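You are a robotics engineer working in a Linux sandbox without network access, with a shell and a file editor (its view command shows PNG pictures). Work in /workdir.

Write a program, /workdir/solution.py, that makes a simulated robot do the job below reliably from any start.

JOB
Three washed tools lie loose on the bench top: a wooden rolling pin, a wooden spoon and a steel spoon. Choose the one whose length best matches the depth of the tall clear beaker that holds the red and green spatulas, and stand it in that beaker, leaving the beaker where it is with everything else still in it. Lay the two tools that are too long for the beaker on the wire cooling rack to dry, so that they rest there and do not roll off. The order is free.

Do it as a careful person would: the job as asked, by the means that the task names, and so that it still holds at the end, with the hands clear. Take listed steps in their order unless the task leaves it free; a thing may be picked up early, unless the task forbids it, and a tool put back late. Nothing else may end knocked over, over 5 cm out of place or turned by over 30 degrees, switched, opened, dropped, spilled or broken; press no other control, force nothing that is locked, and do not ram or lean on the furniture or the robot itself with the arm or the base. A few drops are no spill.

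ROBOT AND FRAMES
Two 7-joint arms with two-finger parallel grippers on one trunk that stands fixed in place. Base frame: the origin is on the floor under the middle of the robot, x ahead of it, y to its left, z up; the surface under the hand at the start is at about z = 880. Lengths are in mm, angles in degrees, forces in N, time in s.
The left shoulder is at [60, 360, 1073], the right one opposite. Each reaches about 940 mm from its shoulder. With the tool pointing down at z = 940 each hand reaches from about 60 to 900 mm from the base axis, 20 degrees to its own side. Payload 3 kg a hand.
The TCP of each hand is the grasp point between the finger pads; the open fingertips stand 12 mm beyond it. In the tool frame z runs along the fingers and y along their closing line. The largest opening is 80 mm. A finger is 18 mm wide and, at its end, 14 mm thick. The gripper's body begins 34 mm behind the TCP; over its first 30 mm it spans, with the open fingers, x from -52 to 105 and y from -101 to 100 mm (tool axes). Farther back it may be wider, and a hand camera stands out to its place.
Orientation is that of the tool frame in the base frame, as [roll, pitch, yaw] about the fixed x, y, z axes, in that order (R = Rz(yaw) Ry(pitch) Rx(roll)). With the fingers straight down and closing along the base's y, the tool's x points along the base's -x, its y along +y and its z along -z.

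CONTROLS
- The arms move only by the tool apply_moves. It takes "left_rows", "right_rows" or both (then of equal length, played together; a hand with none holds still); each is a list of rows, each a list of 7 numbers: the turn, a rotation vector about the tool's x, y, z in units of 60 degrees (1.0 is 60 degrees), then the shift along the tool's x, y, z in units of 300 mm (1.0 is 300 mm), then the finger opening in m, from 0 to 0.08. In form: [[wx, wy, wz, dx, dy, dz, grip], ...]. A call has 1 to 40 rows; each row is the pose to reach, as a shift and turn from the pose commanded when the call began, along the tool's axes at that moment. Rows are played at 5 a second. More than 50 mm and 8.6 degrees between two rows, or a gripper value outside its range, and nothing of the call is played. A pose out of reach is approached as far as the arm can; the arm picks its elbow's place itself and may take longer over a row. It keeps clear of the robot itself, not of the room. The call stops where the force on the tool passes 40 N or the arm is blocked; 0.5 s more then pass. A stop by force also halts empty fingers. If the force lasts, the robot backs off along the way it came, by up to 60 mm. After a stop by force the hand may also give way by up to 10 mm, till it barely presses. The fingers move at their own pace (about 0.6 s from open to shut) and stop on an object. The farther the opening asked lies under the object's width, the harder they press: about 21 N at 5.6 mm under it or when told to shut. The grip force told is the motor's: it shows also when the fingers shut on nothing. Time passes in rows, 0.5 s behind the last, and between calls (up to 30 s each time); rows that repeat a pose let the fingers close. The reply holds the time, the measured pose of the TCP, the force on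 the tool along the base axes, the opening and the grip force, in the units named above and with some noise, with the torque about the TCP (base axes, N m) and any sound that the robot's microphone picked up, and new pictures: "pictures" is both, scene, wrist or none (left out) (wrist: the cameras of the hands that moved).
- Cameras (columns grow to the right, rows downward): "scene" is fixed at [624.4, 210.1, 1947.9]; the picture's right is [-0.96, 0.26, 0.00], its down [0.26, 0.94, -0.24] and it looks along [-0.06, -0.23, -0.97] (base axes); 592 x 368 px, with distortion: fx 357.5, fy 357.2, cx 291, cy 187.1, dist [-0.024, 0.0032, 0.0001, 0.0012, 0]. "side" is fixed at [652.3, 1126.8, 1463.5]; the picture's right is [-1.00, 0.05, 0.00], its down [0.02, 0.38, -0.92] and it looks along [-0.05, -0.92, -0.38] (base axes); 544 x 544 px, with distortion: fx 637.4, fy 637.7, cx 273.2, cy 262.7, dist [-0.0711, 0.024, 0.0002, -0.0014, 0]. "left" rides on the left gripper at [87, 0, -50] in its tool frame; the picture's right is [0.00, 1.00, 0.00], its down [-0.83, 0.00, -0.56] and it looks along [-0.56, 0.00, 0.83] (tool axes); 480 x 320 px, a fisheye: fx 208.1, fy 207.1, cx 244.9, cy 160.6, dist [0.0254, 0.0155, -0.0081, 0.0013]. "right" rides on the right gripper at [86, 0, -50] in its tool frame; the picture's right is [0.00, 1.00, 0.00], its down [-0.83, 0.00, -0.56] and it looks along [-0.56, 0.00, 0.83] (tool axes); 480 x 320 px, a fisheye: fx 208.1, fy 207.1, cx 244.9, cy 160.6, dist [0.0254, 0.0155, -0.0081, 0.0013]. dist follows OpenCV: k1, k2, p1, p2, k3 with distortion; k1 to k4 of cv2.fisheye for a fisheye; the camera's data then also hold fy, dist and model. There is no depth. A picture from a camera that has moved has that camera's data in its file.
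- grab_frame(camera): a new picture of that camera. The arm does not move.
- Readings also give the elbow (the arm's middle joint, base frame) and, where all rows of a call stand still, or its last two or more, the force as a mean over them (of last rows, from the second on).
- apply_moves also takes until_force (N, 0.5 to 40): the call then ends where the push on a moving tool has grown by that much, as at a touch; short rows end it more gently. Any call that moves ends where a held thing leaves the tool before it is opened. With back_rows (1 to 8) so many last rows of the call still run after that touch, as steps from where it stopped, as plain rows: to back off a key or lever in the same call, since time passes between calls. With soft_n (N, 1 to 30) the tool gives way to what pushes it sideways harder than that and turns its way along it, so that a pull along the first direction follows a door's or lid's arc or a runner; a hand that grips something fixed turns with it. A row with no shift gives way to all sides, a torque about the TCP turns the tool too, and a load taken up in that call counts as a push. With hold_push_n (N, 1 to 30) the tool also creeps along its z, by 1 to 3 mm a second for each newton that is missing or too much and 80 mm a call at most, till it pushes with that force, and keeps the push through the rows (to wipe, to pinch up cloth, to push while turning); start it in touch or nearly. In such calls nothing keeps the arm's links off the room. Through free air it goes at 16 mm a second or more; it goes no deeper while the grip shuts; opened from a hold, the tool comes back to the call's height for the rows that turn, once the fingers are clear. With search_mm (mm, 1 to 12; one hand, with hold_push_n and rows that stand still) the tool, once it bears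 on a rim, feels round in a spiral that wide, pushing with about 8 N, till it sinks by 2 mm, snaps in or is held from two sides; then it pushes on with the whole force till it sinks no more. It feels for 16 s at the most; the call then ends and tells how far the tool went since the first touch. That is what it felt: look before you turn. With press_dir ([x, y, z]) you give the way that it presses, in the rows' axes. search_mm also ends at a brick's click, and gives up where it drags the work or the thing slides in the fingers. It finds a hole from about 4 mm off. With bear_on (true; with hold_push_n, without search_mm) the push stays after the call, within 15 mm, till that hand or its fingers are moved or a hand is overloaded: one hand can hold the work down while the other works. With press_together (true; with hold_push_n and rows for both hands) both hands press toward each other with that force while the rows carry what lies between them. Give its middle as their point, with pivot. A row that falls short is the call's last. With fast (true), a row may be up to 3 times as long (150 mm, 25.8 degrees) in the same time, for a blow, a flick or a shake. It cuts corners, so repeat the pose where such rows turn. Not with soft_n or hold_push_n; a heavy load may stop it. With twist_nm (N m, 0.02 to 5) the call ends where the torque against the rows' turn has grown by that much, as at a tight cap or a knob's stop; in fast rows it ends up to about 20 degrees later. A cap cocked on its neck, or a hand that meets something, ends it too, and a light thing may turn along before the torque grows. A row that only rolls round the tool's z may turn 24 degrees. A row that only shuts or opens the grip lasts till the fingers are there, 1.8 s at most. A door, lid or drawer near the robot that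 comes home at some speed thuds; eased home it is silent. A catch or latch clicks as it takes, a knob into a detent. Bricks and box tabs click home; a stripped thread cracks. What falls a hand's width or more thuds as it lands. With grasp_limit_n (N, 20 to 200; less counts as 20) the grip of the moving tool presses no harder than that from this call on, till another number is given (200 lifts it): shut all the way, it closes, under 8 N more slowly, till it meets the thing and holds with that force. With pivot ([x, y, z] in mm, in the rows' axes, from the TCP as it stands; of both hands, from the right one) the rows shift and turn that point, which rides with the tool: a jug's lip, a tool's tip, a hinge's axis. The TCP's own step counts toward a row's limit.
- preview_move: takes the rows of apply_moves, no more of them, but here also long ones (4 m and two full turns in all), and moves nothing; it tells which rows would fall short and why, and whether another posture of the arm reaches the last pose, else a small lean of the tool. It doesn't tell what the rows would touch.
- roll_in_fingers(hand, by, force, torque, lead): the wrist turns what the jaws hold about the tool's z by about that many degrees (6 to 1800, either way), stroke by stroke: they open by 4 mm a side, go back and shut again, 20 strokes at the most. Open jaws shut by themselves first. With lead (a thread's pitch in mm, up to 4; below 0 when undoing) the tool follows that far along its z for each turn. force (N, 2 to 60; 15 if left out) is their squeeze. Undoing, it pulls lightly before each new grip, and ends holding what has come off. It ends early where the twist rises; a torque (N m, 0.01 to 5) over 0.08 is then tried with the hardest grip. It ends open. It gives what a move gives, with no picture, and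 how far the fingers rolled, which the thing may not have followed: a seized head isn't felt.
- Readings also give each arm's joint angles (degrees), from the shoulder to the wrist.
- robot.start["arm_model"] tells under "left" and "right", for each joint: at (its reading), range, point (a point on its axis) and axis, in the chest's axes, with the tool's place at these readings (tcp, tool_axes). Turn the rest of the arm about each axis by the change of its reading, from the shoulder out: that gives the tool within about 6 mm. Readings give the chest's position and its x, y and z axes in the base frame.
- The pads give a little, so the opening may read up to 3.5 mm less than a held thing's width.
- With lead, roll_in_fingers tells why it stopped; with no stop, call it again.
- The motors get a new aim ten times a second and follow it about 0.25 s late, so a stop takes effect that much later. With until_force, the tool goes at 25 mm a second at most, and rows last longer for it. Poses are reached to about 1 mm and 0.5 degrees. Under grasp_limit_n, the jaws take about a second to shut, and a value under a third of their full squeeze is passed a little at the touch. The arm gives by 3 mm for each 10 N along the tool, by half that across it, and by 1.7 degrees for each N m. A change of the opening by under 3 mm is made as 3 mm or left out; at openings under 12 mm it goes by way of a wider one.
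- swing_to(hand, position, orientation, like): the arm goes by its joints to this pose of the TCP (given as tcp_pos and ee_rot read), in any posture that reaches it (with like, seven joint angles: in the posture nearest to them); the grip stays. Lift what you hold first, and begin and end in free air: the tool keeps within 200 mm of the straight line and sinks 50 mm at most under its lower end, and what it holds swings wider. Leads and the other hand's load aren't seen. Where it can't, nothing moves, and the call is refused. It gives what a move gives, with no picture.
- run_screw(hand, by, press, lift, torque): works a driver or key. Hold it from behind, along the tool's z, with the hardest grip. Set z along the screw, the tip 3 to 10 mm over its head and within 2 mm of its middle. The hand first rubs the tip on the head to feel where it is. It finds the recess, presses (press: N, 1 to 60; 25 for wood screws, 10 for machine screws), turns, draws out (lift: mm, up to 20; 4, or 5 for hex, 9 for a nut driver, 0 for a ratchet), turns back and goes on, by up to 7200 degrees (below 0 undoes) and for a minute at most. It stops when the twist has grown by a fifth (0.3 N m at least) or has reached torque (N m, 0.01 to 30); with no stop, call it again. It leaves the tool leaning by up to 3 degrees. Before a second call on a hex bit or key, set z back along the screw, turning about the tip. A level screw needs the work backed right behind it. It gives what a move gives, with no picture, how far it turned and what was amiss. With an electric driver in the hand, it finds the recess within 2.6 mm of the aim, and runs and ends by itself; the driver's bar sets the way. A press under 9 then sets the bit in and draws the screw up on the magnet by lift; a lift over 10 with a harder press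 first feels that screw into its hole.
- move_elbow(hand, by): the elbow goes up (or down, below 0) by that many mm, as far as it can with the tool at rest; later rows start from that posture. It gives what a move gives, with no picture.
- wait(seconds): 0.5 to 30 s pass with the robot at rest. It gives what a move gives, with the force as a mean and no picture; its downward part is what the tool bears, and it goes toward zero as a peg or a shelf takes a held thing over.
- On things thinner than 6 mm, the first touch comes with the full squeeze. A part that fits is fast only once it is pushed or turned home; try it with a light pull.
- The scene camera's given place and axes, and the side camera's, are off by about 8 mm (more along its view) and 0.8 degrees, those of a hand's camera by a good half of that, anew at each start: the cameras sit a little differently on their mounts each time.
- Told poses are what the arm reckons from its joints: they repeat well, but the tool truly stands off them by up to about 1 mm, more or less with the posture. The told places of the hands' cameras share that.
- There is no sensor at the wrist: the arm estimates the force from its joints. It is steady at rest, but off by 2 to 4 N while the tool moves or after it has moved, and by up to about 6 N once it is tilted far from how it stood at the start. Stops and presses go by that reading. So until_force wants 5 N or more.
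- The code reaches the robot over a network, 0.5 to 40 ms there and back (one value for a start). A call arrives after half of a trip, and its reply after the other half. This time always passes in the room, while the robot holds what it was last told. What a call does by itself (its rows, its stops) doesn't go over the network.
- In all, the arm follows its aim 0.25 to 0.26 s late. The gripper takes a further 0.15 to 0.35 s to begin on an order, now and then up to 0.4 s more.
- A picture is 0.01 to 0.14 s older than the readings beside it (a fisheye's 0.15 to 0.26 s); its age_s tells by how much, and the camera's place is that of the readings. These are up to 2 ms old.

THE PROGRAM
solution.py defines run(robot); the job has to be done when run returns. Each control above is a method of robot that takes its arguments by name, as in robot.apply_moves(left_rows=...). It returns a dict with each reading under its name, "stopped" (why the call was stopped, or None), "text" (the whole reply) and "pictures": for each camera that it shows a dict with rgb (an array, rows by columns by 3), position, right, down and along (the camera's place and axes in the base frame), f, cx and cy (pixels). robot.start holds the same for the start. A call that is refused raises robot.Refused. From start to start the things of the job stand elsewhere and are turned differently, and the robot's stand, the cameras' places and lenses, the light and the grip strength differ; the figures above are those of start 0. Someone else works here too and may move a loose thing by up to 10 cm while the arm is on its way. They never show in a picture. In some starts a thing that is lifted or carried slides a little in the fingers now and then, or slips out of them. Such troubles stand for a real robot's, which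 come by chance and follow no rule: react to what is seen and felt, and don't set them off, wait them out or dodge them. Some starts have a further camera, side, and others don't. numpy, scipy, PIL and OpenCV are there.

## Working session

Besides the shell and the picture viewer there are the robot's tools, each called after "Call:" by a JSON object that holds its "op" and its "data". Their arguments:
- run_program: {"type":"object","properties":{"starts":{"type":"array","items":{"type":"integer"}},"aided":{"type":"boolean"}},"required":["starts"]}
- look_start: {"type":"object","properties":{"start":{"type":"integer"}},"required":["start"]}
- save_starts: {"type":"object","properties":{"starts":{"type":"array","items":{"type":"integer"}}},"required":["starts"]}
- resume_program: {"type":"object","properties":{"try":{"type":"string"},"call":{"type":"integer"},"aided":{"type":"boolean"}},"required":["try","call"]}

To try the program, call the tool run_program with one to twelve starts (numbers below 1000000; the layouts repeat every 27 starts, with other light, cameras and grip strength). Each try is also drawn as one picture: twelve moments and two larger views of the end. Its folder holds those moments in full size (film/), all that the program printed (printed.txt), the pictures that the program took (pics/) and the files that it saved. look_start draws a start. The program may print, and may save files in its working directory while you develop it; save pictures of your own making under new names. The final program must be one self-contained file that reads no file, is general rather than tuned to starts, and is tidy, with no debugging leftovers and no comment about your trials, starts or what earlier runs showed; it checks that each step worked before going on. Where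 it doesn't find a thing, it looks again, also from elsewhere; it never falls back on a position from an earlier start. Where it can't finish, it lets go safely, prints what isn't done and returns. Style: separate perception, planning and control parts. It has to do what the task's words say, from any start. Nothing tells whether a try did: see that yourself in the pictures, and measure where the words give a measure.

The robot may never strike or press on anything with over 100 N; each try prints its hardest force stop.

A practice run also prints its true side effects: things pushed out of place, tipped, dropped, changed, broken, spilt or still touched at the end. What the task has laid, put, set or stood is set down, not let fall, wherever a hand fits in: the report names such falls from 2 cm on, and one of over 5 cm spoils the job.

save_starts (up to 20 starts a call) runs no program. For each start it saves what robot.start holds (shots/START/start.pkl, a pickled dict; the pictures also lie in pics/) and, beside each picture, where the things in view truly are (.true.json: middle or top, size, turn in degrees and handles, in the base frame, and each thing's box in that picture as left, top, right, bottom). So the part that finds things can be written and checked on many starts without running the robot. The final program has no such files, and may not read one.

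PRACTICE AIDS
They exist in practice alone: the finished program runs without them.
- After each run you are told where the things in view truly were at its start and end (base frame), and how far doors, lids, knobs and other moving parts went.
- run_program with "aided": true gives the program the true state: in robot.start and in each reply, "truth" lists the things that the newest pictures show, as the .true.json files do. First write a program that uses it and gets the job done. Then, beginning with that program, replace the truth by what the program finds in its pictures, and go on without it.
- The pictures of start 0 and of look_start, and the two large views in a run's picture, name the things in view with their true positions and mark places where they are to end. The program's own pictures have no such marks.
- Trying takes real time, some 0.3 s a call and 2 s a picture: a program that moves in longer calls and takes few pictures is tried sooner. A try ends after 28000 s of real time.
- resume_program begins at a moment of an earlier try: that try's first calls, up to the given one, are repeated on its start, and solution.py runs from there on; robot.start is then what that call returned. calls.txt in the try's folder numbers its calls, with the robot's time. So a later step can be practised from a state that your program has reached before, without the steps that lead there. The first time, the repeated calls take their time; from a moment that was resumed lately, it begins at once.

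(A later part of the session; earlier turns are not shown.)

```bash
cd /workdir && wc -l src/*.py && cat src/a_head.py && cat src/c_plan.py
```

```text
  296 src/a_head.py
  253 src/b1_view.py
  247 src/b2_bench.py
  103 src/b3_beaker.py
  130 src/b4_eyes.py
  473 src/c_plan.py
  513 src/d_control.py
 2015 total
"""Stand the washed tool that fits in the tall beaker and lay the two longer ones on the rack.

Lengths are in mm and angles in degrees, in the robot's base frame. The file has four parts:
geometry, perception, planning and control.
"""
import contextlib
import copy
import itertools
import math
import warnings
from collections import Counter
from dataclasses import dataclass, field, replace
from functools import cached_property

import cv2
import numpy as np
from scipy.spatial.transform import Rotation

# --------------------------------------------------------------------------------------------
# Geometry
# --------------------------------------------------------------------------------------------

UP = np.array([0.0, 0.0, 1.0])
BENCH_Z = 880.0
BENCH_FRONT = 215.0
RACK_HEIGHT = 18.0
RACK_SIZE = (400.0, 260.0)
TRAY_RIM = 20.0
BEAKER_HEIGHT = 172.0
BEAKER_RADIUS = 54.5
RIM_BAND = 9.0
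FINGERTIP = 12.0
BOWL = 65.0  # from the steel spoon's middle to that of its bowl
LEFT_SHOULDER = np.array([60.0, 360.0, 1073.0])
RIGHT_SHOULDER = np.array([60.0, -360.0, 1073.0])
SHOULDERS = {"left": LEFT_SHOULDER, "right": RIGHT_SHOULDER}


def heading(angle):
    """The level unit vector at this angle from the base's x."""
    return np.array([math.cos(math.radians(angle)), math.sin(math.radians(angle)), 0.0])


def bearing(vector):
    return math.degrees(math.atan2(vector[1], vector[0]))


def wrap(angle, period=360.0):
    return (angle + period / 2) % period - period / 2


def level_distance(a, b):
    return math.hypot(a[0] - b[0], a[1] - b[1])


def at_height(point, z):
    return np.array([point[0], point[1], z], dtype=float)


@dataclass(frozen=True, eq=False)
class Pose:
    """A hand's pose. With no tilt and roll the fingers point down and the camera looks toward az.

    tilt leans the fingers toward az and roll toward az + 90. az is not wrapped, so that it also
    tells which way round the wrist has turned.
    """
    at: np.ndarray
    az: float
    tilt: float = 0.0
    roll: float = 0.0

    @cached_property
    def axes(self):
        turn = Rotation.from_euler("ZXY", [self.az, self.roll, -self.tilt], degrees=True)
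        return turn.as_matrix() @ np.diag([-1.0, 1.0, -1.0])

    def moved(self, shift):
        return replace(self, at=self.at + shift)

    def backed(self, distance):
        return self.moved(-distance * self.axes[:, 2])

    def raised_to(self, z):
        return replace(self, at=at_height(self.at, z))

    def toward(self, other, share):
        return Pose(self.at + share * (other.at - self.at),
                    self.az + share * (other.az - self.az),
                    self.tilt + share * (other.tilt - self.tilt),
                    self.roll + share * (other.roll - self.roll))

    def steps_to(self, other, step, turn):
        """Poses on the straight way to the other, at most a step and a turn apart."""
        swing = math.hypot(abs(other.az - self.az) + abs(other.roll - self.roll),
                           other.tilt - self.tilt)
        count = math.ceil(max(np.linalg.norm(other.at - self.at) / step, swing / turn, 1e-3))
        return [self.toward(other, (k + 1) / count) for k in range(count)]


@dataclass(frozen=True, eq=False)
class Place:
    """How a thing lies: the point under its middle, its long axis and how well it was seen."""
    at: np.ndarray
    yaw: float
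    pitch: float = 0.0
    score: float = 0.0

    @cached_property
    def axes(self):
        return Rotation.from_euler("ZY", [self.yaw, -self.pitch], degrees=True).as_matrix()

    def point(self, along=0.0, across=0.0, up=0.0):
        return self.world((along, across, up))

    def local(self, points):
        """Points of the base frame as (along, across, up)."""
        return (np.asarray(points) - self.at) @ self.axes

    def world(self, points):
        return np.asarray(points) @ self.axes.T + self.at


@dataclass(frozen=True, eq=False)
class Tool:
    """A washed tool.

    Its profile has rows of (place along it, half width, height of that edge); joints are the
    rows at which its handles and its body or bowl meet.
    """
    name: str
    profile: tuple
    joints: tuple
    wooden: bool
    top: float
    grip_places: tuple

    @property
    def length(self):
        return self.profile[-1][0] - self.profile[0][0]

    @property
    def period(self):
        """The turn after which it looks the same again."""
        return 180.0 if self.profile[1][0] == -self.profile[-2][0] else 360.0

    @cached_property
    def parts(self):
        cuts = (0, *self.joints, len(self.profile) - 1)
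        return [np.array(self.profile[a:b + 1], dtype=float) for a, b in zip(cuts, cuts[1:])]

    def section(self, along):
        """Half width and height at these places along the tool."""
        places, halves, heights = np.array(self.profile, dtype=float).T
        return np.interp(along, places, halves), np.interp(along, places, heights)

    @cached_property
    def underside(self):
        """Points of its outline, at the height of its underside there."""
        along = np.linspace(-self.length / 2, self.length / 2, int(self.length / 14))
        half, height = self.section(along)
        low = np.maximum(height - np.maximum(half, 4.0), 0.0)
        return np.concatenate([np.column_stack([along, side * half, low]) for side in (-1, 1)])

    def blocks(self, place):
        """Boxes round its stretches as it lies at this place."""
        blocks = []
        for (a, half_a, high_a), (b, half_b, high_b) in zip(self.profile, self.profile[1:]):
            half, middle = max(half_a, half_b), place.point((a + b) / 2)
            top = middle[2] + min(max(high_a, high_b) + half, self.top)
            blocks.append(Block(Place(middle, place.yaw), b - a, 2 * half, top))
        return blocks


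ROLLING_PIN = Tool(
    "rolling pin",
    ((-210, 7, 27.5), (-202, 11, 27.5), (-165, 12, 27.5), (-133, 10, 27.5), (-130, 26, 27.5),
     (-120, 27.5, 27.5), (120, 27.5, 27.5), (130, 26, 27.5), (133, 10, 27.5), (165, 12, 27.5),
     (202, 11, 27.5), (210, 7, 27.5)),
    joints=(4, 7), wooden=True, top=55.0, grip_places=(0.0,))
WOODEN_SPOON = Tool(
    "wooden spoon",
    ((-149.5, 2, 6.5), (-143, 6.2, 6.5), (64, 4.7, 7), (74, 12, 9), (84, 18, 11), (97, 22.5, 12),
     (110, 24, 12), (127, 21.5, 12), (140, 15, 12), (149.5, 5, 12)),
    joints=(2,), wooden=True, top=16.0, grip_places=(15.0, -15.0, 45.0, -45.0))
STEEL_SPOON = Tool(
    "steel spoon",
    ((-94.5, 3, 4), (-90, 6, 3.5), (-70, 6, 3), (-50, 5.3, 5), (-30, 4.5, 8), (5, 3.2, 13),
     (29, 3.2, 15), (33, 6, 14), (39, 13, 13), (48, 17.5, 13), (60, 19.5, 13), (74, 17.5, 14),
     (85, 12.5, 15), (92, 6.5, 16), (94.5, 2, 16)),
    joints=(6,), wooden=False, top=18.0, grip_places=(5.5, 17.0, -20.0, -50.0, 60.0))
TOOLS = (STEEL_SPOON, ROLLING_PIN, WOODEN_SPOON)


@dataclass(frozen=True, eq=False)
class Beaker:
    """rim is the middle of its mouth; az runs away from the robot, between the two spatulas."""
    rim: np.ndarray
    radius: float
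    az: float
    handle_tips: tuple
    score: float

    @property
    def floor_z(self):
        return BENCH_Z + 4.0

    @property
    def depth(self):
        return self.rim[2] - self.floor_z

    @property
    def block(self):
        """A box round it and the spatulas."""
        top = max(tip[2] for tip in self.handle_tips)
        return Block(Place(self.rim, self.az), 120.0, 150.0, top)


@dataclass(frozen=True, eq=False)
class Upright:
    """A hanging spoon: its two ends, and the side (+1 left, -1 right) that its hollow faces."""
    top: np.ndarray
    tip: np.ndarray
    facing: int
    score: float


@dataclass(frozen=True, eq=False)
class Block:
    """An upright box that the hands have to keep out of."""
    place: Place
    length: float
    width: float
    top: float

    def distance(self, points):
        local = self.place.local(points)
        beside = np.abs(local[..., :2]) - (self.length / 2, self.width / 2)
        above = np.asarray(points)[..., 2] - self.top
        return np.maximum(beside.max(axis=-1), above)

    @property
    def corners(self):
        """Near right, near left, far right and far left, looking along the box."""
        return self.place.world([(a * self.length / 2, b * self.width / 2, 0.0)
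                                 for a in (-1, 1) for b in (-1, 1)])


def ground(points, blocks, margin):
    """The height of what lies under points, or within margin of being under them."""
    flat = np.asarray(points) * (1, 1, 0)
    heights = np.full(flat.shape[:-1], BENCH_Z)
    for block in blocks:
        heights = np.where(block.distance(flat) < margin, np.maximum(heights, block.top), heights)
    return heights


@dataclass
class Scene:
    """What is known of the bench."""
    tools: dict = field(default_factory=dict)
    rack: Place = None
    trays: list = field(default_factory=list)
    beaker: Beaker = None

    @property
    def left_edge(self):
        """The y at which the trays end the open bench."""
        return self.trays[0].corners[::2, 1].mean() if self.trays else 150.0

    @property
    def rims(self):
        """The trays' raised edge toward the open bench, and that toward the beaker."""
        if not self.trays:
            return []
        tray, yaw = self.trays[0], self.trays[0].place.yaw
        right = Place(tray.place.point(across=(TRAY_RIM - tray.width) / 2), yaw)
        far = Place(tray.place.point(along=(tray.length - TRAY_RIM) / 2), yaw)
        return [replace(tray, place=right, width=TRAY_RIM),
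                replace(tray, place=far, length=TRAY_RIM)]

    @property
    def bearers(self):
        """The raised things that a tool may lie on, the rack first."""
        return [Block(self.rack, *RACK_SIZE, BENCH_Z + RACK_HEIGHT)] + self.rims

    def obstacles(self, but):
        """All things but the rack and one tool."""
        return self.rims + self.trays[1:] + [self.beaker.block] + self.other_tools(but)

    def other_tools(self, but):
        return [block for tool, place in self.tools.items() if tool is not but
                for block in tool.blocks(place)]


class Setback(Exception):
    """A step did not work; the job looks round again and goes on from what it sees."""


# --------------------------------------------------------------------------------------------
# Planning
# --------------------------------------------------------------------------------------------

SAFE_GAP = 7.0
HANDOVER_GRIP = 19.0
HANDOVER_TILT = 52.0
BEAKER_TILT = 57.0
WRIST_RANGE = 150.0
GIVING_POSTURE = [12.0, 12.0, 0.0, 124.0, 95.0, 76.0, -135.0]  # elbow up, away from the oven


def tool_for(beaker):
    """The tool whose length best matches the beaker's depth."""
    return min(TOOLS, key=lambda tool: abs(tool.length - beaker.depth))


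def lies_safely(tool, place, rack):
    """Whether the tool lies on the rack, well away from the edges that it could roll off."""
    half, margin = (130.0, 55.0) if tool is ROLLING_PIN else (tool.length / 2, 25.0)
    ends = rack.local([place.point(-half), place.point(half)])[:, :2]
    limits = np.array(RACK_SIZE) / 2
    return bool((np.abs(ends) < limits - 12.0).all()
                and (np.abs(ends.mean(axis=0)) < limits - margin).all())


def rest_poses(scene):
    """Poses of the left hand above the trays, from which it overlooks its side of the bench."""
    return [Pose(np.array([560.0, scene.left_edge + aside, 1270.0]), 0.0, 10.0)
            for aside in (210.0, 330.0, 110.0)]


def parking_pose(scene):
    """The right hand waits high over its own side of the bench."""
    return Pose(np.array([450.0, scene.left_edge - 380.0, 1220.0]), 0.0, -10.0)


def survey_poses(scene):
    """Poses of the right hand that overlook the open bench: two for all of it, then closer ones."""
    return [Pose(np.array([x, scene.left_edge - aside, z]), 0.0, tilt)
            for x, aside, z, tilt in ((335, 290, 1260, -4), (680, 290, 1230, 2),
                                      (520, 300, 1170, -8), (340, 440, 1180, -6),
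                                      (330, 140, 1170, -6), (680, 440, 1160, -4),
                                      (660, 130, 1160, -4))]


def finger_points(pose, opening):
    half = opening / 2
    points = [(x, side * y, z) for side in (-1, 1) for x in (-9, 0, 9)
              for y, z in ((half, FINGERTIP), (half + 14, FINGERTIP), (half + 26, -20))]
    return np.array(points) @ pose.axes.T + pose.at


def body_points(pose):
    """Points on the underside of the gripper's body and of its camera."""
    body = [(x, y, -34) for x in (-32, 0, 32) for y in np.linspace(-101, 101, 11)]
    camera = [(x, y, -38) for x in (-52, 55, 80, 105) for y in (-30, 0, 30)]
    return np.array(body + camera) @ pose.axes.T + pose.at


def hand_points(pose, opening):
    return np.concatenate([finger_points(pose, opening), body_points(pose)])


def column_points(pose, opening):
    """Points of the hand and of the space behind it, which its approach and its wrist take up."""
    points = hand_points(pose, opening)
    return np.concatenate([points - back * pose.axes[:, 2] for back in (0.0, 120.0, 240.0)])


def clearance(points, blocks):
    return min((block.distance(points).min() for block in blocks), default=math.inf)


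def strain(pose, side):
    """How far a wrist is outside the ring round its shoulder in which it moves freely."""
    reach = level_distance(pose.backed(240.0).at, SHOULDERS[side])
    return max(335.0 - reach, reach - 770.0, 0.0)


def in_left_reach(pose):
    """Whether the left arm reaches a pose with its elbow still somewhat bent."""
    x, y, z = (pose.backed(207.0).at - LEFT_SHOULDER) @ pose.axes
    return math.hypot(math.hypot(x, y) - 88.0, z) < 703.0


def within_left_reach(pose, pivot):
    """The pose, turned about the upright through a pivot just as far as the left arm needs."""
    poses = [replace(pose, at=Place(pivot, turn).world(pose.at - pivot), az=pose.az + turn)
             for turn in np.linspace(0.0, bearing(pivot - LEFT_SHOULDER) - pose.az, 21)]
    return next(filter(in_left_reach, poses), poses[-1])


def wrist_turns(yaw, period, at, side):
    """A hand's headings along yaw at this place, the most relaxed for its wrist first."""
    relaxed = bearing(at - SHOULDERS[side]) + 45.0
    first = relaxed + wrap(yaw - relaxed, period)
    second = first - math.copysign(period, first - relaxed)
    return [az for az in (first, second) if abs(az - relaxed) < WRIST_RANGE]


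def cheapest_first(options):
    return [option for _, option in sorted(options, key=lambda pair: pair[0])]


@dataclass(frozen=True)
class Purpose:
    """Which hand takes a tool, and what plans where it is laid; that is None for a handover."""
    side: str
    layings_of: object


@dataclass(frozen=True, eq=False)
class Grasp:
    """A hand's pose on a tool that lies at a place, and the room that the hand has."""
< truncated lines 423-472 >
...self.tool.length / 2, up=self.tool.profile[0][2])
        return pose.at + pose.axes @ self.pose.axes.T @ (end - self.pose.at)

    def laying(self, at, az, roll):
        """The hand's pose that lays the tool level with its middle at a point."""
        return Pose(Place(at, az + 180.0 * self.reversed).world(self.offset), az, self.level_tilt,
                    roll)

    def underside(self, pose):
        """Points under the level tool, with the hand at a pose."""
        return Place(pose.at, pose.az + 180.0 * self.reversed).world(self.tool.underside
                                                                     - self.offset)


def grasps(tool, scene, purpose, rise=0.0):
    """The ways to take a tool for a purpose, the best first.

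    The fingers reach as deep as what lies under them allows, less rise. For a handover they hold
    the spoon's neck, with its bowl on the camera's side.
    """
    place, bearers, handover = scene.tools[tool], scene.bearers, purpose.layings_of is None
    blocks = scene.obstacles(but=tool) + bearers
    blocks = [block for block in blocks if block.distance(at_height(place.at, 0.0)) < 300.0]
    own = tool.blocks(place)
    places = tool.grip_places[:2] if handover else tool.grip_places
    turns = wrist_turns(place.yaw + 180.0, 360.0 if handover else 180.0, place.at, purpose.side)
    tilts, rolls = (0.0, -10.0, -20.0, 10.0), (0.0,)
    if tool is ROLLING_PIN:
        tilts, rolls = (0.0,), (0.0, 8.0, -8.0, 15.0, -15.0, 22.0, -22.0)
    elif not handover:
        tilts, rolls = (*tilts, 20.0), (0.0, 8.0, -8.0, 15.0, -15.0)
    options = []
    for (i, along), (j, az), tilt, roll, narrowing in itertools.product(
            enumerate(places), enumerate(turns), tilts, rolls, (0.0, 11.0)):
        half, height = tool.section(along)
        opening = min(2 * float(half) + 29.0, 80.0) - narrowing
        pitch = place.pitch * math.cos(math.radians(az - place.yaw))
        spot = place.point(along, up=height + rise)
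        pose = Pose(spot, az, tilt + pitch, roll).backed(-1.0)
        fingers = finger_points(pose, opening)
        floor = ground(fingers, bearers, 3.0)
        short = max((floor + 1.5 - fingers[:, 2]).max() / -pose.axes[2, 2], 0.0)
        if short > 13.0:
            continue
        pose = pose.backed(short)
        if clearance(body_points(pose), own) < 3.0:
            continue
        points = column_points(pose, opening)
        room = min(clearance(points, [block for block in blocks if block.top > floor.max()]),
                   body_points(pose)[:, 2].min() - floor.max())
        cost = (i + j + abs(roll) / 5 + abs(tilt) / 6 + narrowing / 6 + short / 2
                + strain(pose, purpose.side) / 4 + 5 * max(0.0, SAFE_GAP - room))
        options.append((cost, Grasp(purpose, tool, place, pose, opening, room)))
    return cheapest_first(options)


def varied(options):
    """The grasps without those that are much like a better one."""
    kinds = {}
    for grasp in options:
        pose = grasp.pose
        kinds.setdefault((round(pose.az), round(pose.tilt / 10), round(pose.roll / 15)), grasp)
    return list(kinds.values())


def is_cramped(tool, scene):
    """Whether the hand has little room at the tool, so that another had better go first."""
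    options = grasps(tool, scene, TO_RACK)
    return not options or options[0].room < SAFE_GAP or options[0].leaning


def approach_pose(grasp):
    return grasp.pose.backed(150.0 if grasp.tool.wooden else 120.0)


def inspection_poses(grasp):
    """Poses above a grasp from which the hand's camera has the tool before it, the best first."""
    pose, spare = grasp.pose, grasp.tool.length / 2 - 150.0
    above = at_height(pose.at, approach_pose(grasp).at[2])
    return [Pose(above - max(spare + back, 0.0) * heading(pose.az), pose.az, tilt)
            for back, tilt in ((-20.0, -12.0), (40.0, 0.0))] + [approach_pose(grasp)]


def way_past_beaker(start, goal, scene):
    """A way for an empty hand that keeps clear of the beaker; empty if there is none."""
    for way in ([goal], [goal.moved((-160.0, -40.0, 70.0)), goal]):
        poses = [pose for a, b in zip([start] + way, way) for pose in a.steps_to(b, 30.0, 15.0)]
        points = np.array([column_points(pose, 60.0) for pose in poses])
        if clearance(points, [scene.beaker.block]) > 0.0:
            return way
    return []


def hover_pose(grasp):
    """The last pose before the fingers go down; the end of the tool's body is still in view."""
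    back = 50.0 if grasp.tool is ROLLING_PIN else 0.0
    pose = grasp.pose.backed(grasp.tool.top + 24.0)
    return replace(pose, at=pose.at - back * heading(pose.az), tilt=pose.tilt - back / 8)


def layings(grasp, spots, scene):
    """The hand's poses that lay its tool on spots, given as (cost, middle, yaw, period)."""
    blocks = scene.obstacles(but=grasp.tool)
    rolls = (0.0, 7.0, -7.0, 14.0, -14.0, 20.0, -20.0)
    options = []
    for cost, middle, yaw, period in spots:
        for k, az in enumerate(wrist_turns(yaw, period, middle, grasp.side)):
            gap = clearance(grasp.underside(grasp.laying(middle, az, 0.0)) * (1, 1, 0), blocks)
            for roll in rolls if gap > 6.0 else ():
                pose = grasp.laying(middle, az, roll)
                points = hand_points(pose, grasp.release_opening)
                depth = middle[2] - points[:, 2].min()
                room = clearance(points, blocks)
                if room > 3.0 and depth < 1.0:
                    turns = abs(az - grasp.pose.az) / 90 + abs(roll - grasp.pose.roll) / 14
                    options.append((cost + turns + k / 2 + abs(roll) / 14
                                    + strain(pose, grasp.side) / 6
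                                    + max(0.0, 14.0 - room) + max(0.0, 25.0 - gap) / 2, pose))
    return cheapest_first(options)


def rack_layings(grasp, scene):
    """The pin goes down the rack's middle, far from its edges, and the spoon beside it."""
    rack = scene.rack
    near = math.copysign(1.0, heading(rack.yaw + 90) @ (RIGHT_SHOULDER - rack.at))
    if grasp.tool is ROLLING_PIN:
        lanes, shifts = (-12, 5, -30, 22, -48, 40), (0, -20, 20, -40, 40)
    else:
        lanes, shifts = (78, 90, 62, -78, -90, -62, 30, -30), (0, -22, 22)
    spots = [(2 * i + j, rack.point(shift, near * lane, RACK_HEIGHT), rack.yaw, 180.0)
             for (i, lane), (j, shift) in itertools.product(enumerate(lanes), enumerate(shifts))]
    return layings(grasp, spots, scene)


def free_spots(scene, but):
    """Points of the open bench, each with the room round it, the roomiest first."""
    spots = np.array([(x, scene.left_edge - aside, 0.0)
                      for x in range(360, 641, 40) for aside in range(120, 441, 40)])
    blocks = scene.obstacles(but) + scene.bearers
    gaps = np.min([block.distance(spots) for block in blocks], axis=0)
    return [(at_height(spots[k], BENCH_Z), gaps[k]) for k in np.argsort(-gaps)]


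def bench_layings(grasp, scene):
    """Poses that lay a spoon on the open bench, so that it can be taken for a handover next."""
    return layings(grasp, [(k / 2, spot, bearing(spot - RIGHT_SHOULDER) + 45.0 + turn
                            + 180.0 * (not grasp.reversed), 360.0)
                           for k, (spot, _) in enumerate(free_spots(scene, grasp.tool)[:3])
                           for turn in (0.0, 45.0, -45.0, 80.0, -80.0)], scene)


TO_RACK, FOR_HANDOVER = Purpose("right", rack_layings), Purpose("right", None)


def purposes_for(tool, fits_beaker, scene):
    """A spoon that cannot be taken for a handover is first moved, by the nearer hand if it can."""
    if not fits_beaker:
        return [TO_RACK]
    distances = {side: level_distance(scene.tools[tool].at, at) for side, at in SHOULDERS.items()}
    sides = ("left", "right") if distances["right"] > max(distances["left"], 760.0) else (
        "right", "left")
    return [FOR_HANDOVER] + [Purpose(side, bench_layings) for side in sides]


def nearby_layings(grasp, scene):
    """Poses that draw a tool to a spot close by, at which upright fingers can take it anew."""
    blocks, options = scene.obstacles(but=grasp.tool) + scene.bearers, []
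    for spot, _ in free_spots(scene, grasp.tool):
        pose = grasp.laying(spot, grasp.pose.az, 0.0)
        way = np.array([grasp.underside(step) for step in grasp.pose.steps_to(pose, 15.0, 5.0)])
        gaps = np.min([block.distance(way * (1, 1, 0)) for block in blocks], axis=(0, 2))
        if (gaps[-1] > 25.0 and not strain(pose, grasp.side)
                and clearance(hand_points(pose, 80.0), blocks) > 2 * SAFE_GAP):
            options.append((len(way) + 10.0 * (gaps < 22.0).sum(), pose))
    return cheapest_first(options)


def left_layings(tool, scene):
    """Poses of the left hand that lay the tool that hangs from it on the open bench.

    On the way down its tip meets the bench first, and it turns level between the fingers.
    """
    blocks, options = scene.obstacles(but=tool) + scene.bearers, []
    for (spot, _), az in itertools.product(free_spots(scene, tool), (0.0, -40.0, 40.0, -80.0)):
        place = Place(spot, az + 180.0)
        pose = Pose(place.point(HANDOVER_GRIP - tool.length / 2, up=16.0), az, -8.0)
        room = clearance(place.world(tool.underside), blocks)
        if (clearance(hand_points(pose, 30.0), blocks) > SAFE_GAP
                and in_left_reach(pose.raised_to(BENCH_Z + 310.0))):
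            options.append((-room, pose))
    return cheapest_first(options)


def carry_routes(grasp, start, goal, scene):
    """Ways for a level tool from the start to just above the goal, the best first.

    They keep the tool close over whatever is under it, so that it cannot fall far, and turn it
    where its ends stay over the bench.
    """
    blocks = scene.obstacles(but=grasp.tool) + scene.bearers
    known = np.concatenate([grasp.underside(start), grasp.underside(goal),
                            scene.bearers[0].corners])[:, :2]
    low = np.minimum(known.min(axis=0), (220.0, scene.left_edge - 520.0)) - 10.0
    far = known[:, 0].max() + 10.0
    start = replace(start, tilt=grasp.level_tilt)
    vias = [start.at] + [np.array([x, scene.left_edge - aside, start.at[2]])
                         for x in (440.0, 530.0, 620.0) for aside in (220.0, 310.0, 400.0)]
    options = []
    for via, on_the_spot in itertools.product(vias, (False, True)):
        corners = [start, replace(start, at=via)] + [replace(goal, at=via)] * on_the_spot + [goal]
        legs = [[a] + a.steps_to(b, 15.0, 5.0) for a, b in zip(corners, corners[1:])]
        route, cost = [], 0.0
        for leg in legs:
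            points = np.array([np.concatenate([grasp.underside(pose), body_points(pose)])
                               for pose in leg])
            floor = ground(points, blocks, 22.0)
            lifts = (floor + np.where(floor > BENCH_Z, 14.0, 5.0) - points[..., 2]).max(axis=1)
            heights = lifts + [pose.at[2] for pose in leg]
            route += staircase(leg, heights)
            outside = np.maximum((low - points[..., :2]).max(axis=(1, 2)),
                                 points[..., 0].max(axis=1) - far).clip(0.0)
            drops = (heights - grasp.offset[2] - BENCH_Z) / 20
            strains = [strain(pose, grasp.side) / 20 for pose in leg]
            cost += (1.0 + drops ** 2 + outside + strains)[1:].sum()
        options.append((cost, distinct(route)))
    return cheapest_first(options)


def staircase(poses, heights):
    """The corners of a way along poses that is level or upright, and never under their heights."""
    corners, level = [], -math.inf
    for a, b, need in zip(poses, poses[1:], np.maximum(heights[:-1], heights[1:])):
        if level - 12.0 < need <= level + 2.0:
            corners.pop()
        else:
            level = need
            corners.append(a.raised_to(level))
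        corners.append(b.raised_to(level))
    return corners


def distinct(poses):
    kept = poses[:1]
    for pose in poses[1:]:
        if len(kept[-1].steps_to(pose, 2.0, 1.0)) > 1:
            kept.append(pose)
    return kept


def giving_pose(grasp, scene):
    """The right hand holds the spoon upright over the open bench, its handle up."""
    at = np.array([520.0, scene.left_edge - 240.0, BENCH_Z + 200.0])
    return Pose(at, 90.0, 90.0 + grasp.level_tilt)


def taking_pose(top):
    """The left hand's fingers lie on the flat sides of a handle that ends at top."""
    return Pose(top - HANDOVER_GRIP * UP, 0.0, HANDOVER_TILT)


def beaker_views(beaker):
    """Poses of the left hand that show the rim and both spatulas: two high and two low ones."""
    def pose(turn, back, up, tilt):
        at = beaker.rim - back * heading(beaker.az + turn) + up * UP
        return within_left_reach(Pose(at, beaker.az + turn, tilt), beaker.rim)

    return [pose(-32, 170, 150, 45), pose(0, 140, 165, 42), pose(0, 125, 50, 55),
            pose(-25, 120, 45, 57)]


def way_round_trays(start, goal, scene):
    """Poses of the left hand that take a hanging spoon to the beaker without crossing the food."""
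    def in_reach(at):
        spots = (at + back * heading(bearing(LEFT_SHOULDER - at)) for back in range(0, 400, 10))
        poses = [within_left_reach(replace(start, at=spot), spot) for spot in spots]
        return next(filter(in_left_reach, poses), poses[-1])

    if not scene.trays:
        return [start.raised_to(goal.at[2]), goal]
    corner = scene.trays[0].corners[2]
    return [in_reach(at_height(corner + (-60.0, -170.0, 0.0), start.at[2])),
            in_reach(at_height(corner + (30.0, -15.0, 0.0), goal.at[2])), goal]


def beaker_path(beaker, hang, facing=-1, roll=0.0, aside=0.0):
    """Poses of the left hand that lower a spoon, whose tip is hang below the TCP, into the beaker.

    The spoon goes down beside the middle, where the scraper stands, with its back to that. The
    hand stays on the robot's side, so that its body passes the spatulas' handles and the rim.
    """
    def pose(back, beside, z, tilt):
        at = Place(at_height(beaker.rim, z), beaker.az).point(-back, facing * beside)
        lead = hang * math.sin(math.radians(BEAKER_TILT + tilt - HANDOVER_TILT))
        return within_left_reach(Pose(at, beaker.az, BEAKER_TILT + tilt, roll),
                                 at + lead * heading(beaker.az))

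    rim_z = beaker.rim[2]
    return (pose(44.0, 10.0 + aside, rim_z + hang + 28.0, 6.0),
            pose(36.0, 10.0 + aside, rim_z + hang - 42.0, 3.0),
            pose(25.0, 7.0 + aside / 2, rim_z + 58.0, 0.0),
            pose(23.0, 3.5, max(beaker.floor_z + hang + 1.0, rim_z + 4.0), 0.0))


def righting_roll(upright, az, hang):
    """The left hand's roll that gives a hanging spoon's tip its usual place beside the handle."""
    aside = (upright.tip - upright.top) @ heading(az + 90)
    return float(np.clip(math.degrees((12.0 * upright.facing - aside) / hang), -6.0, 6.0))
```

```bash
cd /workdir && cat src/d_control.py
```

```text
# --------------------------------------------------------------------------------------------
# Control
# --------------------------------------------------------------------------------------------


class Arm:
    """Moves one hand along poses; readings holds the robot's latest reply for both hands."""

    ROWS_PER_CALL, PREVIEW_ROWS = 20, 40

    def __init__(self, robot, side, readings):
        self.robot, self.side, self.readings = robot, side, readings
        self.opening, self.posture = 80.0, None
        self.pose = self._measured(0.0)

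    @property
    def at(self):
        return np.array(self.readings[self.side + "_tcp_pos"], dtype=float)

    @property
    def axes(self):
        angles = self.readings[self.side + "_ee_rot"]
        return Rotation.from_euler("xyz", angles, degrees=True).as_matrix()

    @property
    def width(self):
        return float(self.readings[self.side + "_width"])

    @property
    def joints(self):
        return list(self.readings[self.side + "_joint angles"])

    @property
    def holding(self):
        return self.opening == 0 and self.width >= 1.0

    def check_hold(self):
        if not self.holding:
            raise Setback(f"it slipped out of the {self.side} hand")

    def _measured(self, near_az):
        turn = Rotation.from_matrix(self.axes @ np.diag([-1.0, 1.0, -1.0]))
        az, roll, pitch = turn.as_euler("ZXY", degrees=True)
        return Pose(self.at, near_az + wrap(az - near_az), -pitch, roll)

    def _steps(self, waypoints, step, turn):
        return [pose for a, b in zip((self.pose, *waypoints), waypoints)
                for pose in a.steps_to(b, step, turn)]

    def _rows(self, poses):
        at, axes = self.at, self.axes
        rows = []
        for pose in poses:
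            turn = Rotation.from_matrix(axes.T @ pose.axes).as_rotvec(degrees=True)
            shift = axes.T @ (pose.at - at)
            rows.append([float(v) for v in (*turn / 60, *shift / 300, self.opening / 1000)])
        return {self.side + "_rows": rows}

    def _miss(self, pose):
        turn = Rotation.from_matrix(self.axes.T @ pose.axes).magnitude()
        return np.linalg.norm(pose.at - self.at) + 150.0 * turn

    def can_reach(self, *waypoints):
        steps = self._steps(waypoints, 250.0, 45.0)
        try:
            reply = self.robot.preview_move(**self._rows(steps[-self.PREVIEW_ROWS:]))
        except self.robot.Refused:
            return False
        return "every row is in reach" in reply["text"]

    def try_move(self, *waypoints, step=40.0, turn=7.5, **stops):
        """Follows the waypoints and returns why it stopped short, or None."""
        steps = self._steps(waypoints, step, turn)
        steps.append(steps[-1])
        while steps:
            part, steps = steps[:self.ROWS_PER_CALL], steps[self.ROWS_PER_CALL:]
            self.readings.update(self.robot.apply_moves(**self._rows(part), **stops))
            self.pose = self._measured(min([self.pose] + part, key=self._miss).az)
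            if self.readings["stopped"] or self._miss(part[-1]) > 15.0:
                return self.readings["stopped"] or f"the {self.side} hand fell short"
        self.pose = waypoints[-1]
        return None

    def move(self, *waypoints, **options):
        stopped = self.try_move(*waypoints, **options)
        if stopped:
            raise Setback(stopped)

    def feel(self, *waypoints, step=3.0, force=7.0, turn=7.5):
        """Moves gently and returns whether the hand, or what it holds, touched something.

        The force reading jumps when the arm reverses, so a light touch needs a run-up the same way.
        """
        stopped = self.try_move(*waypoints, step=step, turn=turn, until_force=force)
        if stopped and "force" not in stopped:
            raise Setback(stopped)
        return bool(stopped)

    def swing(self, pose, joints):
        """Goes through free air to a pose, in the posture that is nearest to these joint angles."""
        with warnings.catch_warnings():
            warnings.simplefilter("ignore")  # a level hand has many sets of angles; any will do
            angles = Rotation.from_matrix(pose.axes).as_euler("xyz", degrees=True)
        self.readings.update(self.robot.swing_to(hand=self.side, position=pose.at.tolist(),
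                                                 orientation=angles.tolist(), like=joints))
        self.pose = self._measured(pose.az)
        if self.readings["stopped"]:
            raise Setback(self.readings["stopped"])

    def go_home(self, pose):
        """Goes to a pose high in the air, in the posture that the arm first had there."""
        stopped = self.try_move(pose)
        self.posture = self.posture or self.joints
        strayed = np.abs(np.subtract(self.posture, self.joints)).max() > 12.0
        if (stopped or strayed) and self.at[2] > BENCH_Z + 150.0:
            with contextlib.suppress(self.robot.Refused):
                self.swing(pose, self.posture)

    def grip(self, opening):
        """Sets the opening and waits for the fingers."""
        self.opening = opening
        rows = [[0.0] * 6 + [opening / 1000]] * 4
        self.readings.update(self.robot.apply_moves(**{self.side + "_rows": rows}))


class Job:
    """Does the task tool by tool, and looks at the bench again after every step."""

    ROUNDS, PATIENCE = 30, 9
    RISES = (0.0, 9.0, 0.0, -9.0)

    def __init__(self, robot):
        self.troubles = (Setback, robot.Refused)
        self.scene = Scene()
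        self.eyes = Eyes(robot, self.scene)
        readings = dict(robot.start)
        self.arms = {side: Arm(robot, side, readings) for side in SHOULDERS}
        self.left, self.right = self.arms["left"], self.arms["right"]
        self.taken = set()
        self.bench_before, self.beaker_before = [], []
        self.short = self.grasp = None
        self.standing = self.maybe_standing = False
        self.tries, self.empty_grips = Counter(), Counter()
        self.patience = self.PATIENCE

    def run(self):
        """Goes on till all is done, or till many rounds in a row got no tool into a hand."""
        for _ in range(self.ROUNDS):
            self.patience -= 1
            try:
                if self.left.holding or self.right.holding:
                    raise Setback("a hand is not free yet")
                self.look_round()
                if not self.waiting():
                    return
                self.work_on(self.next_tool())
            except self.troubles as trouble:
                print(f"Setback: {trouble}")
            self.clear_hands()
            if self.patience <= 0:
                return

    def waiting(self):
        """The tools that are not known to be in their places."""
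        return [tool for tool in TOOLS
                if not (self.standing if tool is self.short else self.is_on_rack(tool))]

    def is_on_rack(self, tool):
        place = self.scene.tools.get(tool)
        return (place is not None and (tool in self.taken or self.eyes.is_clear(tool))
                and lies_safely(tool, place, self.scene.rack))

    def next_tool(self):
        seen = [tool for tool in self.waiting() if tool in self.scene.tools]
        if not seen:
            raise self.unseen("a tool")
        return min(seen, key=lambda tool: self.tries[tool] // 3 + is_cramped(tool, self.scene))

    def unseen(self, thing):
        """The setback of a search that found nothing; a few of those end the job."""
        self.patience -= 2
        self.eyes.widen_search()
        return Setback(f"{thing} is nowhere in view")

    def work_on(self, tool):
        grasp = self.pick(tool, purposes_for(tool, tool is self.short, self.scene))
        if grasp.purpose == FOR_HANDOVER:
            self.stand_in_beaker(grasp)
        else:
            self.shift(grasp)

    # Looking

    def look_from(self, arm, pose):
        arm.move(pose)
        return self.eyes.look(arm)

    def look_round(self):
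        if not self.scene.trays:
            self.eyes.trays([self.look_from(self.left, pose)
                             for pose in rest_poses(self.scene)[:2]])
        if not self.short:
            self.find_beaker()
            self.short = tool_for(self.scene.beaker)
        if self.maybe_standing:
            self.look_into_beaker()
        self.survey()

    def survey(self):
        """Finds the rack and the tools; a spoon that has slipped away is sought by what changed."""
        wanted = [tool for tool in TOOLS if not (tool is self.short and self.standing)]
        views = self.overlook(wanted)
        if self.short in self.taken.intersection(wanted) and not self.eyes.is_clear(self.short):
            self.eyes.dropped(self.short, views, self.bench_before)
        else:
            self.bench_before = views

    def overlook(self, wanted):
        """Looks over the bench, from more places while the rack or a tool is not seen clearly."""
        self.scene.tools.clear()
        self.right.opening = 80.0
        first, *others = survey_poses(self.scene)
        self.left.go_home(rest_poses(self.scene)[0])
        self.right.go_home(first)
        views = [self.eyes.look(self.left), self.eyes.look(self.right)]
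        for pose in others:
            self.right.try_move(pose)
            views.append(self.eyes.look(self.right))
            if self.eyes.rack(views) and self.eyes.tools(views, wanted):
                return views
        if not self.scene.rack:
            raise self.unseen("the rack")
        self.eyes.tools(views, wanted)
        return views

    def sight_beaker(self):
        """Finds the beaker from afar and measures it from above; returns those pictures."""
        guesses = []
        for pose in rest_poses(self.scene):
            guesses.append(self.eyes.spot_beaker(self.look_from(self.left, pose)))
            if guesses[-1].score >= self.eyes.CLEAR_BEAKER:
                break
        for guess in sorted(guesses, key=lambda guess: -guess.score):
            views = [self.look_from(self.left, pose) for pose in beaker_views(guess)[:2]]
            if self.eyes.measure_beaker(views, guess):
                return views
        raise self.unseen("the beaker")

    def find_beaker(self):
        views = self.sight_beaker()
        poses = beaker_views(self.scene.beaker)
        self.beaker_before = [(pose, self.look_from(self.left, pose)) for pose in poses[2:]]
        self.left.move(poses[1])
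        views += [view for _, view in self.beaker_before]
        self.eyes.measure_beaker(views, self.scene.beaker)

    def look_into_beaker(self):
        """Compares the beaker with how it looked at first, to tell whether the tool is in it."""
        arm, above = self.left, beaker_views(self.scene.beaker)[1]
        arm.opening = 80.0
        arm.move(above)
        self.standing = any(self.eyes.newcomer(before, self.look_from(arm, pose))
                            for pose, before in self.beaker_before)
        self.maybe_standing = False
        arm.move(above)

    # Taking and laying

    def reachable_grasp(self, tool, purposes):
        """The best grasp in reach, for the first purpose that has one; others after many tries."""
        rise = self.RISES[self.empty_grips[tool] % len(self.RISES)]
        for purpose in purposes:
            arm, layings_of = self.arms[purpose.side], purpose.layings_of
            options = varied(grasp for grasp in grasps(tool, self.scene, purpose, rise)
                             if grasp.room > 0.0)
            if options:
                self.make_room_for(arm)
            worn = self.tries[tool] // 4
            for grasp in options[worn:14] + options[:worn]:
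                there = (approach_pose(grasp), grasp.pose)
                if arm.can_reach(*there) and (not layings_of or any(
                        arm.can_reach(*there, goal)
                        for goal in layings_of(grasp, self.scene)[:10])):
                    return grasp
        self.eyes.doubt(tool)
        raise Setback(f"no grasp on the {tool.name} is in reach")

    def aim(self, tool, purposes):
        """Brings the open fingers over a tool, following it if it moves; returns the grasp."""
        moved, slack = math.inf, 15.0
        for attempt in range(6):
            grasp = self.reachable_grasp(tool, purposes)
            purposes = purposes[purposes.index(grasp.purpose):]
            arm = self.arms[grasp.side]
            arm.opening = grasp.opening
            if (moved > 20.0 or abs(grasp.pose.az - arm.pose.az) > 60.0
                    or level_distance(arm.at, grasp.pose.at) > 200.0):
                moved = self.inspect(arm, grasp)
                continue
            arm.move(hover_pose(grasp), step=30.0)
            moved = self.eyes.track(tool, self.eyes.look(arm), slack)
            if moved < 4.0 + attempt:
                return grasp.following(self.scene.tools[tool])
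            arm.move(arm.pose.backed(70.0))
            moved, slack = math.inf, slack + 35.0
        raise Setback(f"the {tool.name} does not keep still")

    def inspect(self, arm, grasp):
        """Looks at a tool from close by and returns how far it is from where it seemed to be."""
        for pose in inspection_poses(grasp):
            way = way_past_beaker(arm.pose, pose, self.scene)
            if not (way and arm.can_reach(*way)):
                continue
            arm.try_move(*way)
            view = self.eyes.look(arm)
            moved = self.eyes.track(grasp.tool, view)
            if moved < math.inf:
                self.eyes.neighbours(grasp.tool, view)
                return moved
        self.eyes.doubt(grasp.tool)
        raise Setback(f"the {grasp.tool.name} is not where it seemed to be")

    def pick(self, tool, purposes):
        self.tries[tool] += 1
        grasp = self.aim(tool, purposes)
        arm = self.arms[grasp.side]
        arm.move(grasp.pose.backed(tool.top + 16.0), step=20.0)
        if arm.feel(grasp.pose.backed(6.0), step=5.0, force=10.0):
            self.empty_grips[tool] += 1
            raise Setback(f"the fingers met something over the {tool.name}")
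        arm.feel(grasp.pose, step=1.5)
        arm.grip(0.0)
        if not (arm.holding and abs(arm.width - grasp.width) < 6.5):
            self.empty_grips[tool] += 1
            arm.grip(grasp.opening)
            raise Setback(f"the fingers did not shut on the {tool.name}")
        self.taken.add(tool)
        self.patience = self.PATIENCE
        self.grasp = replace(grasp, pose=arm.pose)
        return self.grasp

    def carry(self, grasp, goals):
        """Takes the held tool to just above the first goal that is in reach, and returns that."""
        arm = self.arms[grasp.side]
        for goal in goals[:25]:
            if not arm.can_reach(goal):
                continue
            for route in carry_routes(grasp, arm.pose, goal, self.scene)[:6]:
                if arm.can_reach(*route, goal):
                    self.follow(grasp, route)
                    return goal
        raise Setback(f"no place for the {grasp.tool.name} is in reach")

    def follow(self, grasp, route):
        """Carries the tool along a route; if it sinks in the fingers or drags, it is set down."""
        arm = self.arms[grasp.side]
        width = arm.width
        for pose in route:
            rising = pose.at[2] > arm.at[2] + 1.0 and level_distance(pose.at, arm.at) < 3.0
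            dragging = arm.feel(pose, step=12.0, turn=5.0, force=25.0 if rising else 12.0)
            arm.check_hold()
            if dragging or (grasp.tool.wooden and arm.width < width - 1.5):
                arm.feel(arm.pose.moved(-40.0 * UP), step=2.0)
                arm.grip(grasp.release_opening)
                raise Setback(f"the {grasp.tool.name} no longer sat well in the fingers")

    def set_down(self, arm, z, opening):
        """Lowers a hand till what it holds is borne, at about this height, and lets go."""
        if not (arm.feel(arm.pose.raised_to(z + 5.0), force=14.0)
                or arm.feel(arm.pose.raised_to(z - 14.0), step=2.0)):
            raise Setback("nothing bore the tool where it was to lie")
        arm.move(arm.pose.moved(0.7 * UP))
        arm.grip(opening)

    def shift(self, grasp):
        """Lays the held tool in the best of its layings, or close by for a better grasp."""
        goals = grasp.purpose.layings_of(grasp, self.scene)
        if grasp.leaning and self.tries[grasp.tool] < 6:
            goals = nearby_layings(grasp, self.scene)[:8] + goals
        goal = self.carry(grasp, goals)
        self.set_down(self.arms[grasp.side], goal.at[2], grasp.release_opening)

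    # Standing a tool in the beaker

    def stand_in_beaker(self, grasp):
        view = self.look_from(self.left, beaker_views(self.scene.beaker)[1])
        if not self.eyes.beaker_in_place(view):
            self.find_beaker()
        self.withdraw_left()
        self.hand_over(grasp)
        self.lower_into_beaker(grasp.tool)

    def hand_over(self, grasp):
        """Turns the tool upright and passes it to the left hand, which takes its handle's end."""
        left, right = self.left, self.right
        giver = giving_pose(grasp, self.scene)
        right.move(right.pose.raised_to(BENCH_Z + 90.0), step=15.0)
        right.move(Pose(at_height(giver.at, BENCH_Z + 180.0), giver.az), step=30.0)
        right.swing(giver, GIVING_POSTURE)
        right.move(giver)
        taker = taking_pose(grasp.handle_end(giver))
        left.opening = 44.0
        left.move(taker.backed(130.0).moved(30.0 * UP))
        for _ in range(3):
            view = self.look_from(left, taker.backed(55.0))
            right.check_hold()
            frame = Pose(right.at, 0.0)
            upright = self.eyes.upright(view, grasp.tool, frame, grasp.offset[0], True)
            taker = taking_pose(upright.top) if upright else taker
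            left.move(taker.backed(35.0), taker, step=10.0)
            left.grip(0.0)
            if left.holding and left.width < 7.0:
                break
            left.grip(44.0)
        else:
            raise Setback("the left hand did not get hold of the handle")
        right.grip(30.0)
        right.move(giver.backed(40.0), step=10.0)
        right.move(giver.backed(110.0).moved(60.0 * UP))
        left.check_hold()

    def lower_into_beaker(self, tool):
        """Feels the hanging tool down to the beaker's floor, past the spatulas, and lets go."""
        arm, beaker, hang = self.left, self.scene.beaker, tool.length - HANDOVER_GRIP
        above = beaker_path(beaker, hang)[0]
        self.maybe_standing = True
        arm.move(*way_round_trays(arm.pose, above, self.scene), step=20.0, turn=5.0)
        for aside in (0.0, 7.0, 14.0, -4.0):
            arm.check_hold()
            frame = replace(arm.pose, tilt=arm.pose.tilt - HANDOVER_TILT)
            upright = self.eyes.upright(self.eyes.look(arm), tool, frame,
                                        HANDOVER_GRIP - tool.length / 2, False)
            lean = (upright.facing, righting_roll(upright, frame.az, hang)) if upright else ()
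            first, *way = beaker_path(beaker, hang, *lean, aside=aside)
            arm.move(first, first.moved(-12.0 * UP), step=6.0)
            arm.feel(*way, step=4.0)
            if arm.at[2] < way[-1].at[2] + 15.0:
                arm.check_hold()
                arm.grip(14.0)
                return
            arm.move(*[pose for pose in way[::-1] if pose.at[2] > arm.at[2]], above, step=10.0)
        raise Setback(f"the {tool.name} does not go down in the beaker")

    # Letting go

    def clear_hands(self):
        """Sets down whatever a hand still holds, and takes both hands out of the way."""
        left, right = self.left, self.right
        steps = [self.withdraw_left, self.put_back, self.withdraw_right]
        if left.holding and right.holding:
            left.grip(44.0)
        elif left.holding and self.grasp.side == "left":
            steps = [self.put_back, self.withdraw_left]
        elif left.holding:
            steps = [self.withdraw_right, self.lay_from_left, self.withdraw_left]
        for step in steps:
            try:
                step()
            except self.troubles as trouble:
                print(f"Setback: {trouble}")

    def make_room_for(self, arm):
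        if arm is self.left:
            self.withdraw_right()
        else:
            self.withdraw_left()

    def withdraw_left(self):
        arm, rest = self.left, rest_poses(self.scene)[0]
        if np.linalg.norm(arm.at - rest.at) > 20.0:
            arm.move(arm.pose.backed(60.0).moved(10.0 * UP), step=10.0)
            arm.opening = arm.opening if arm.holding else 80.0
            arm.move(arm.pose.raised_to(max(arm.at[2], BENCH_Z + 300.0)), rest)

    def withdraw_right(self):
        arm = self.right
        if arm.at[2] < BENCH_Z + 150.0:
            arm.move(arm.pose.backed(70.0), step=10.0)
            arm.move(arm.pose.raised_to(BENCH_Z + 200.0))
        arm.move(parking_pose(self.scene))

    def put_back(self):
        """Lays the tool that was picked up where it was taken or, failing that, where it is."""
        grasp = self.grasp
        if not (grasp and self.arms[grasp.side].holding):
            return
        arm = self.arms[grasp.side]
        with contextlib.suppress(Setback):
            arm.move(replace(arm.pose, tilt=grasp.level_tilt))
            self.carry(grasp, [grasp.pose])
        self.set_down(arm, grasp.pose.at[2], grasp.release_opening)

    def lay_from_left(self):
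        """Lays the tool that hangs from the left hand on the open bench."""
        arm = self.left
        arm.move(arm.pose.raised_to(max(arm.at[2], BENCH_Z + 370.0)), step=15.0)
        for pose in left_layings(self.short, self.scene):
            way = (replace(pose, tilt=HANDOVER_TILT).raised_to(BENCH_Z + 370.0),
                   pose.moved(200.0 * UP), pose.moved(115.0 * UP))
            if arm.can_reach(*way, pose):
                arm.move(*way, step=25.0)
                self.maybe_standing = False
                self.set_down(arm, pose.at[2], 30.0)
                return


def run(robot):
    job = Job(robot)
    job.run()
    for tool in job.waiting():
        print(f"Not done: the {tool.name} is not known to be in its place.")
```

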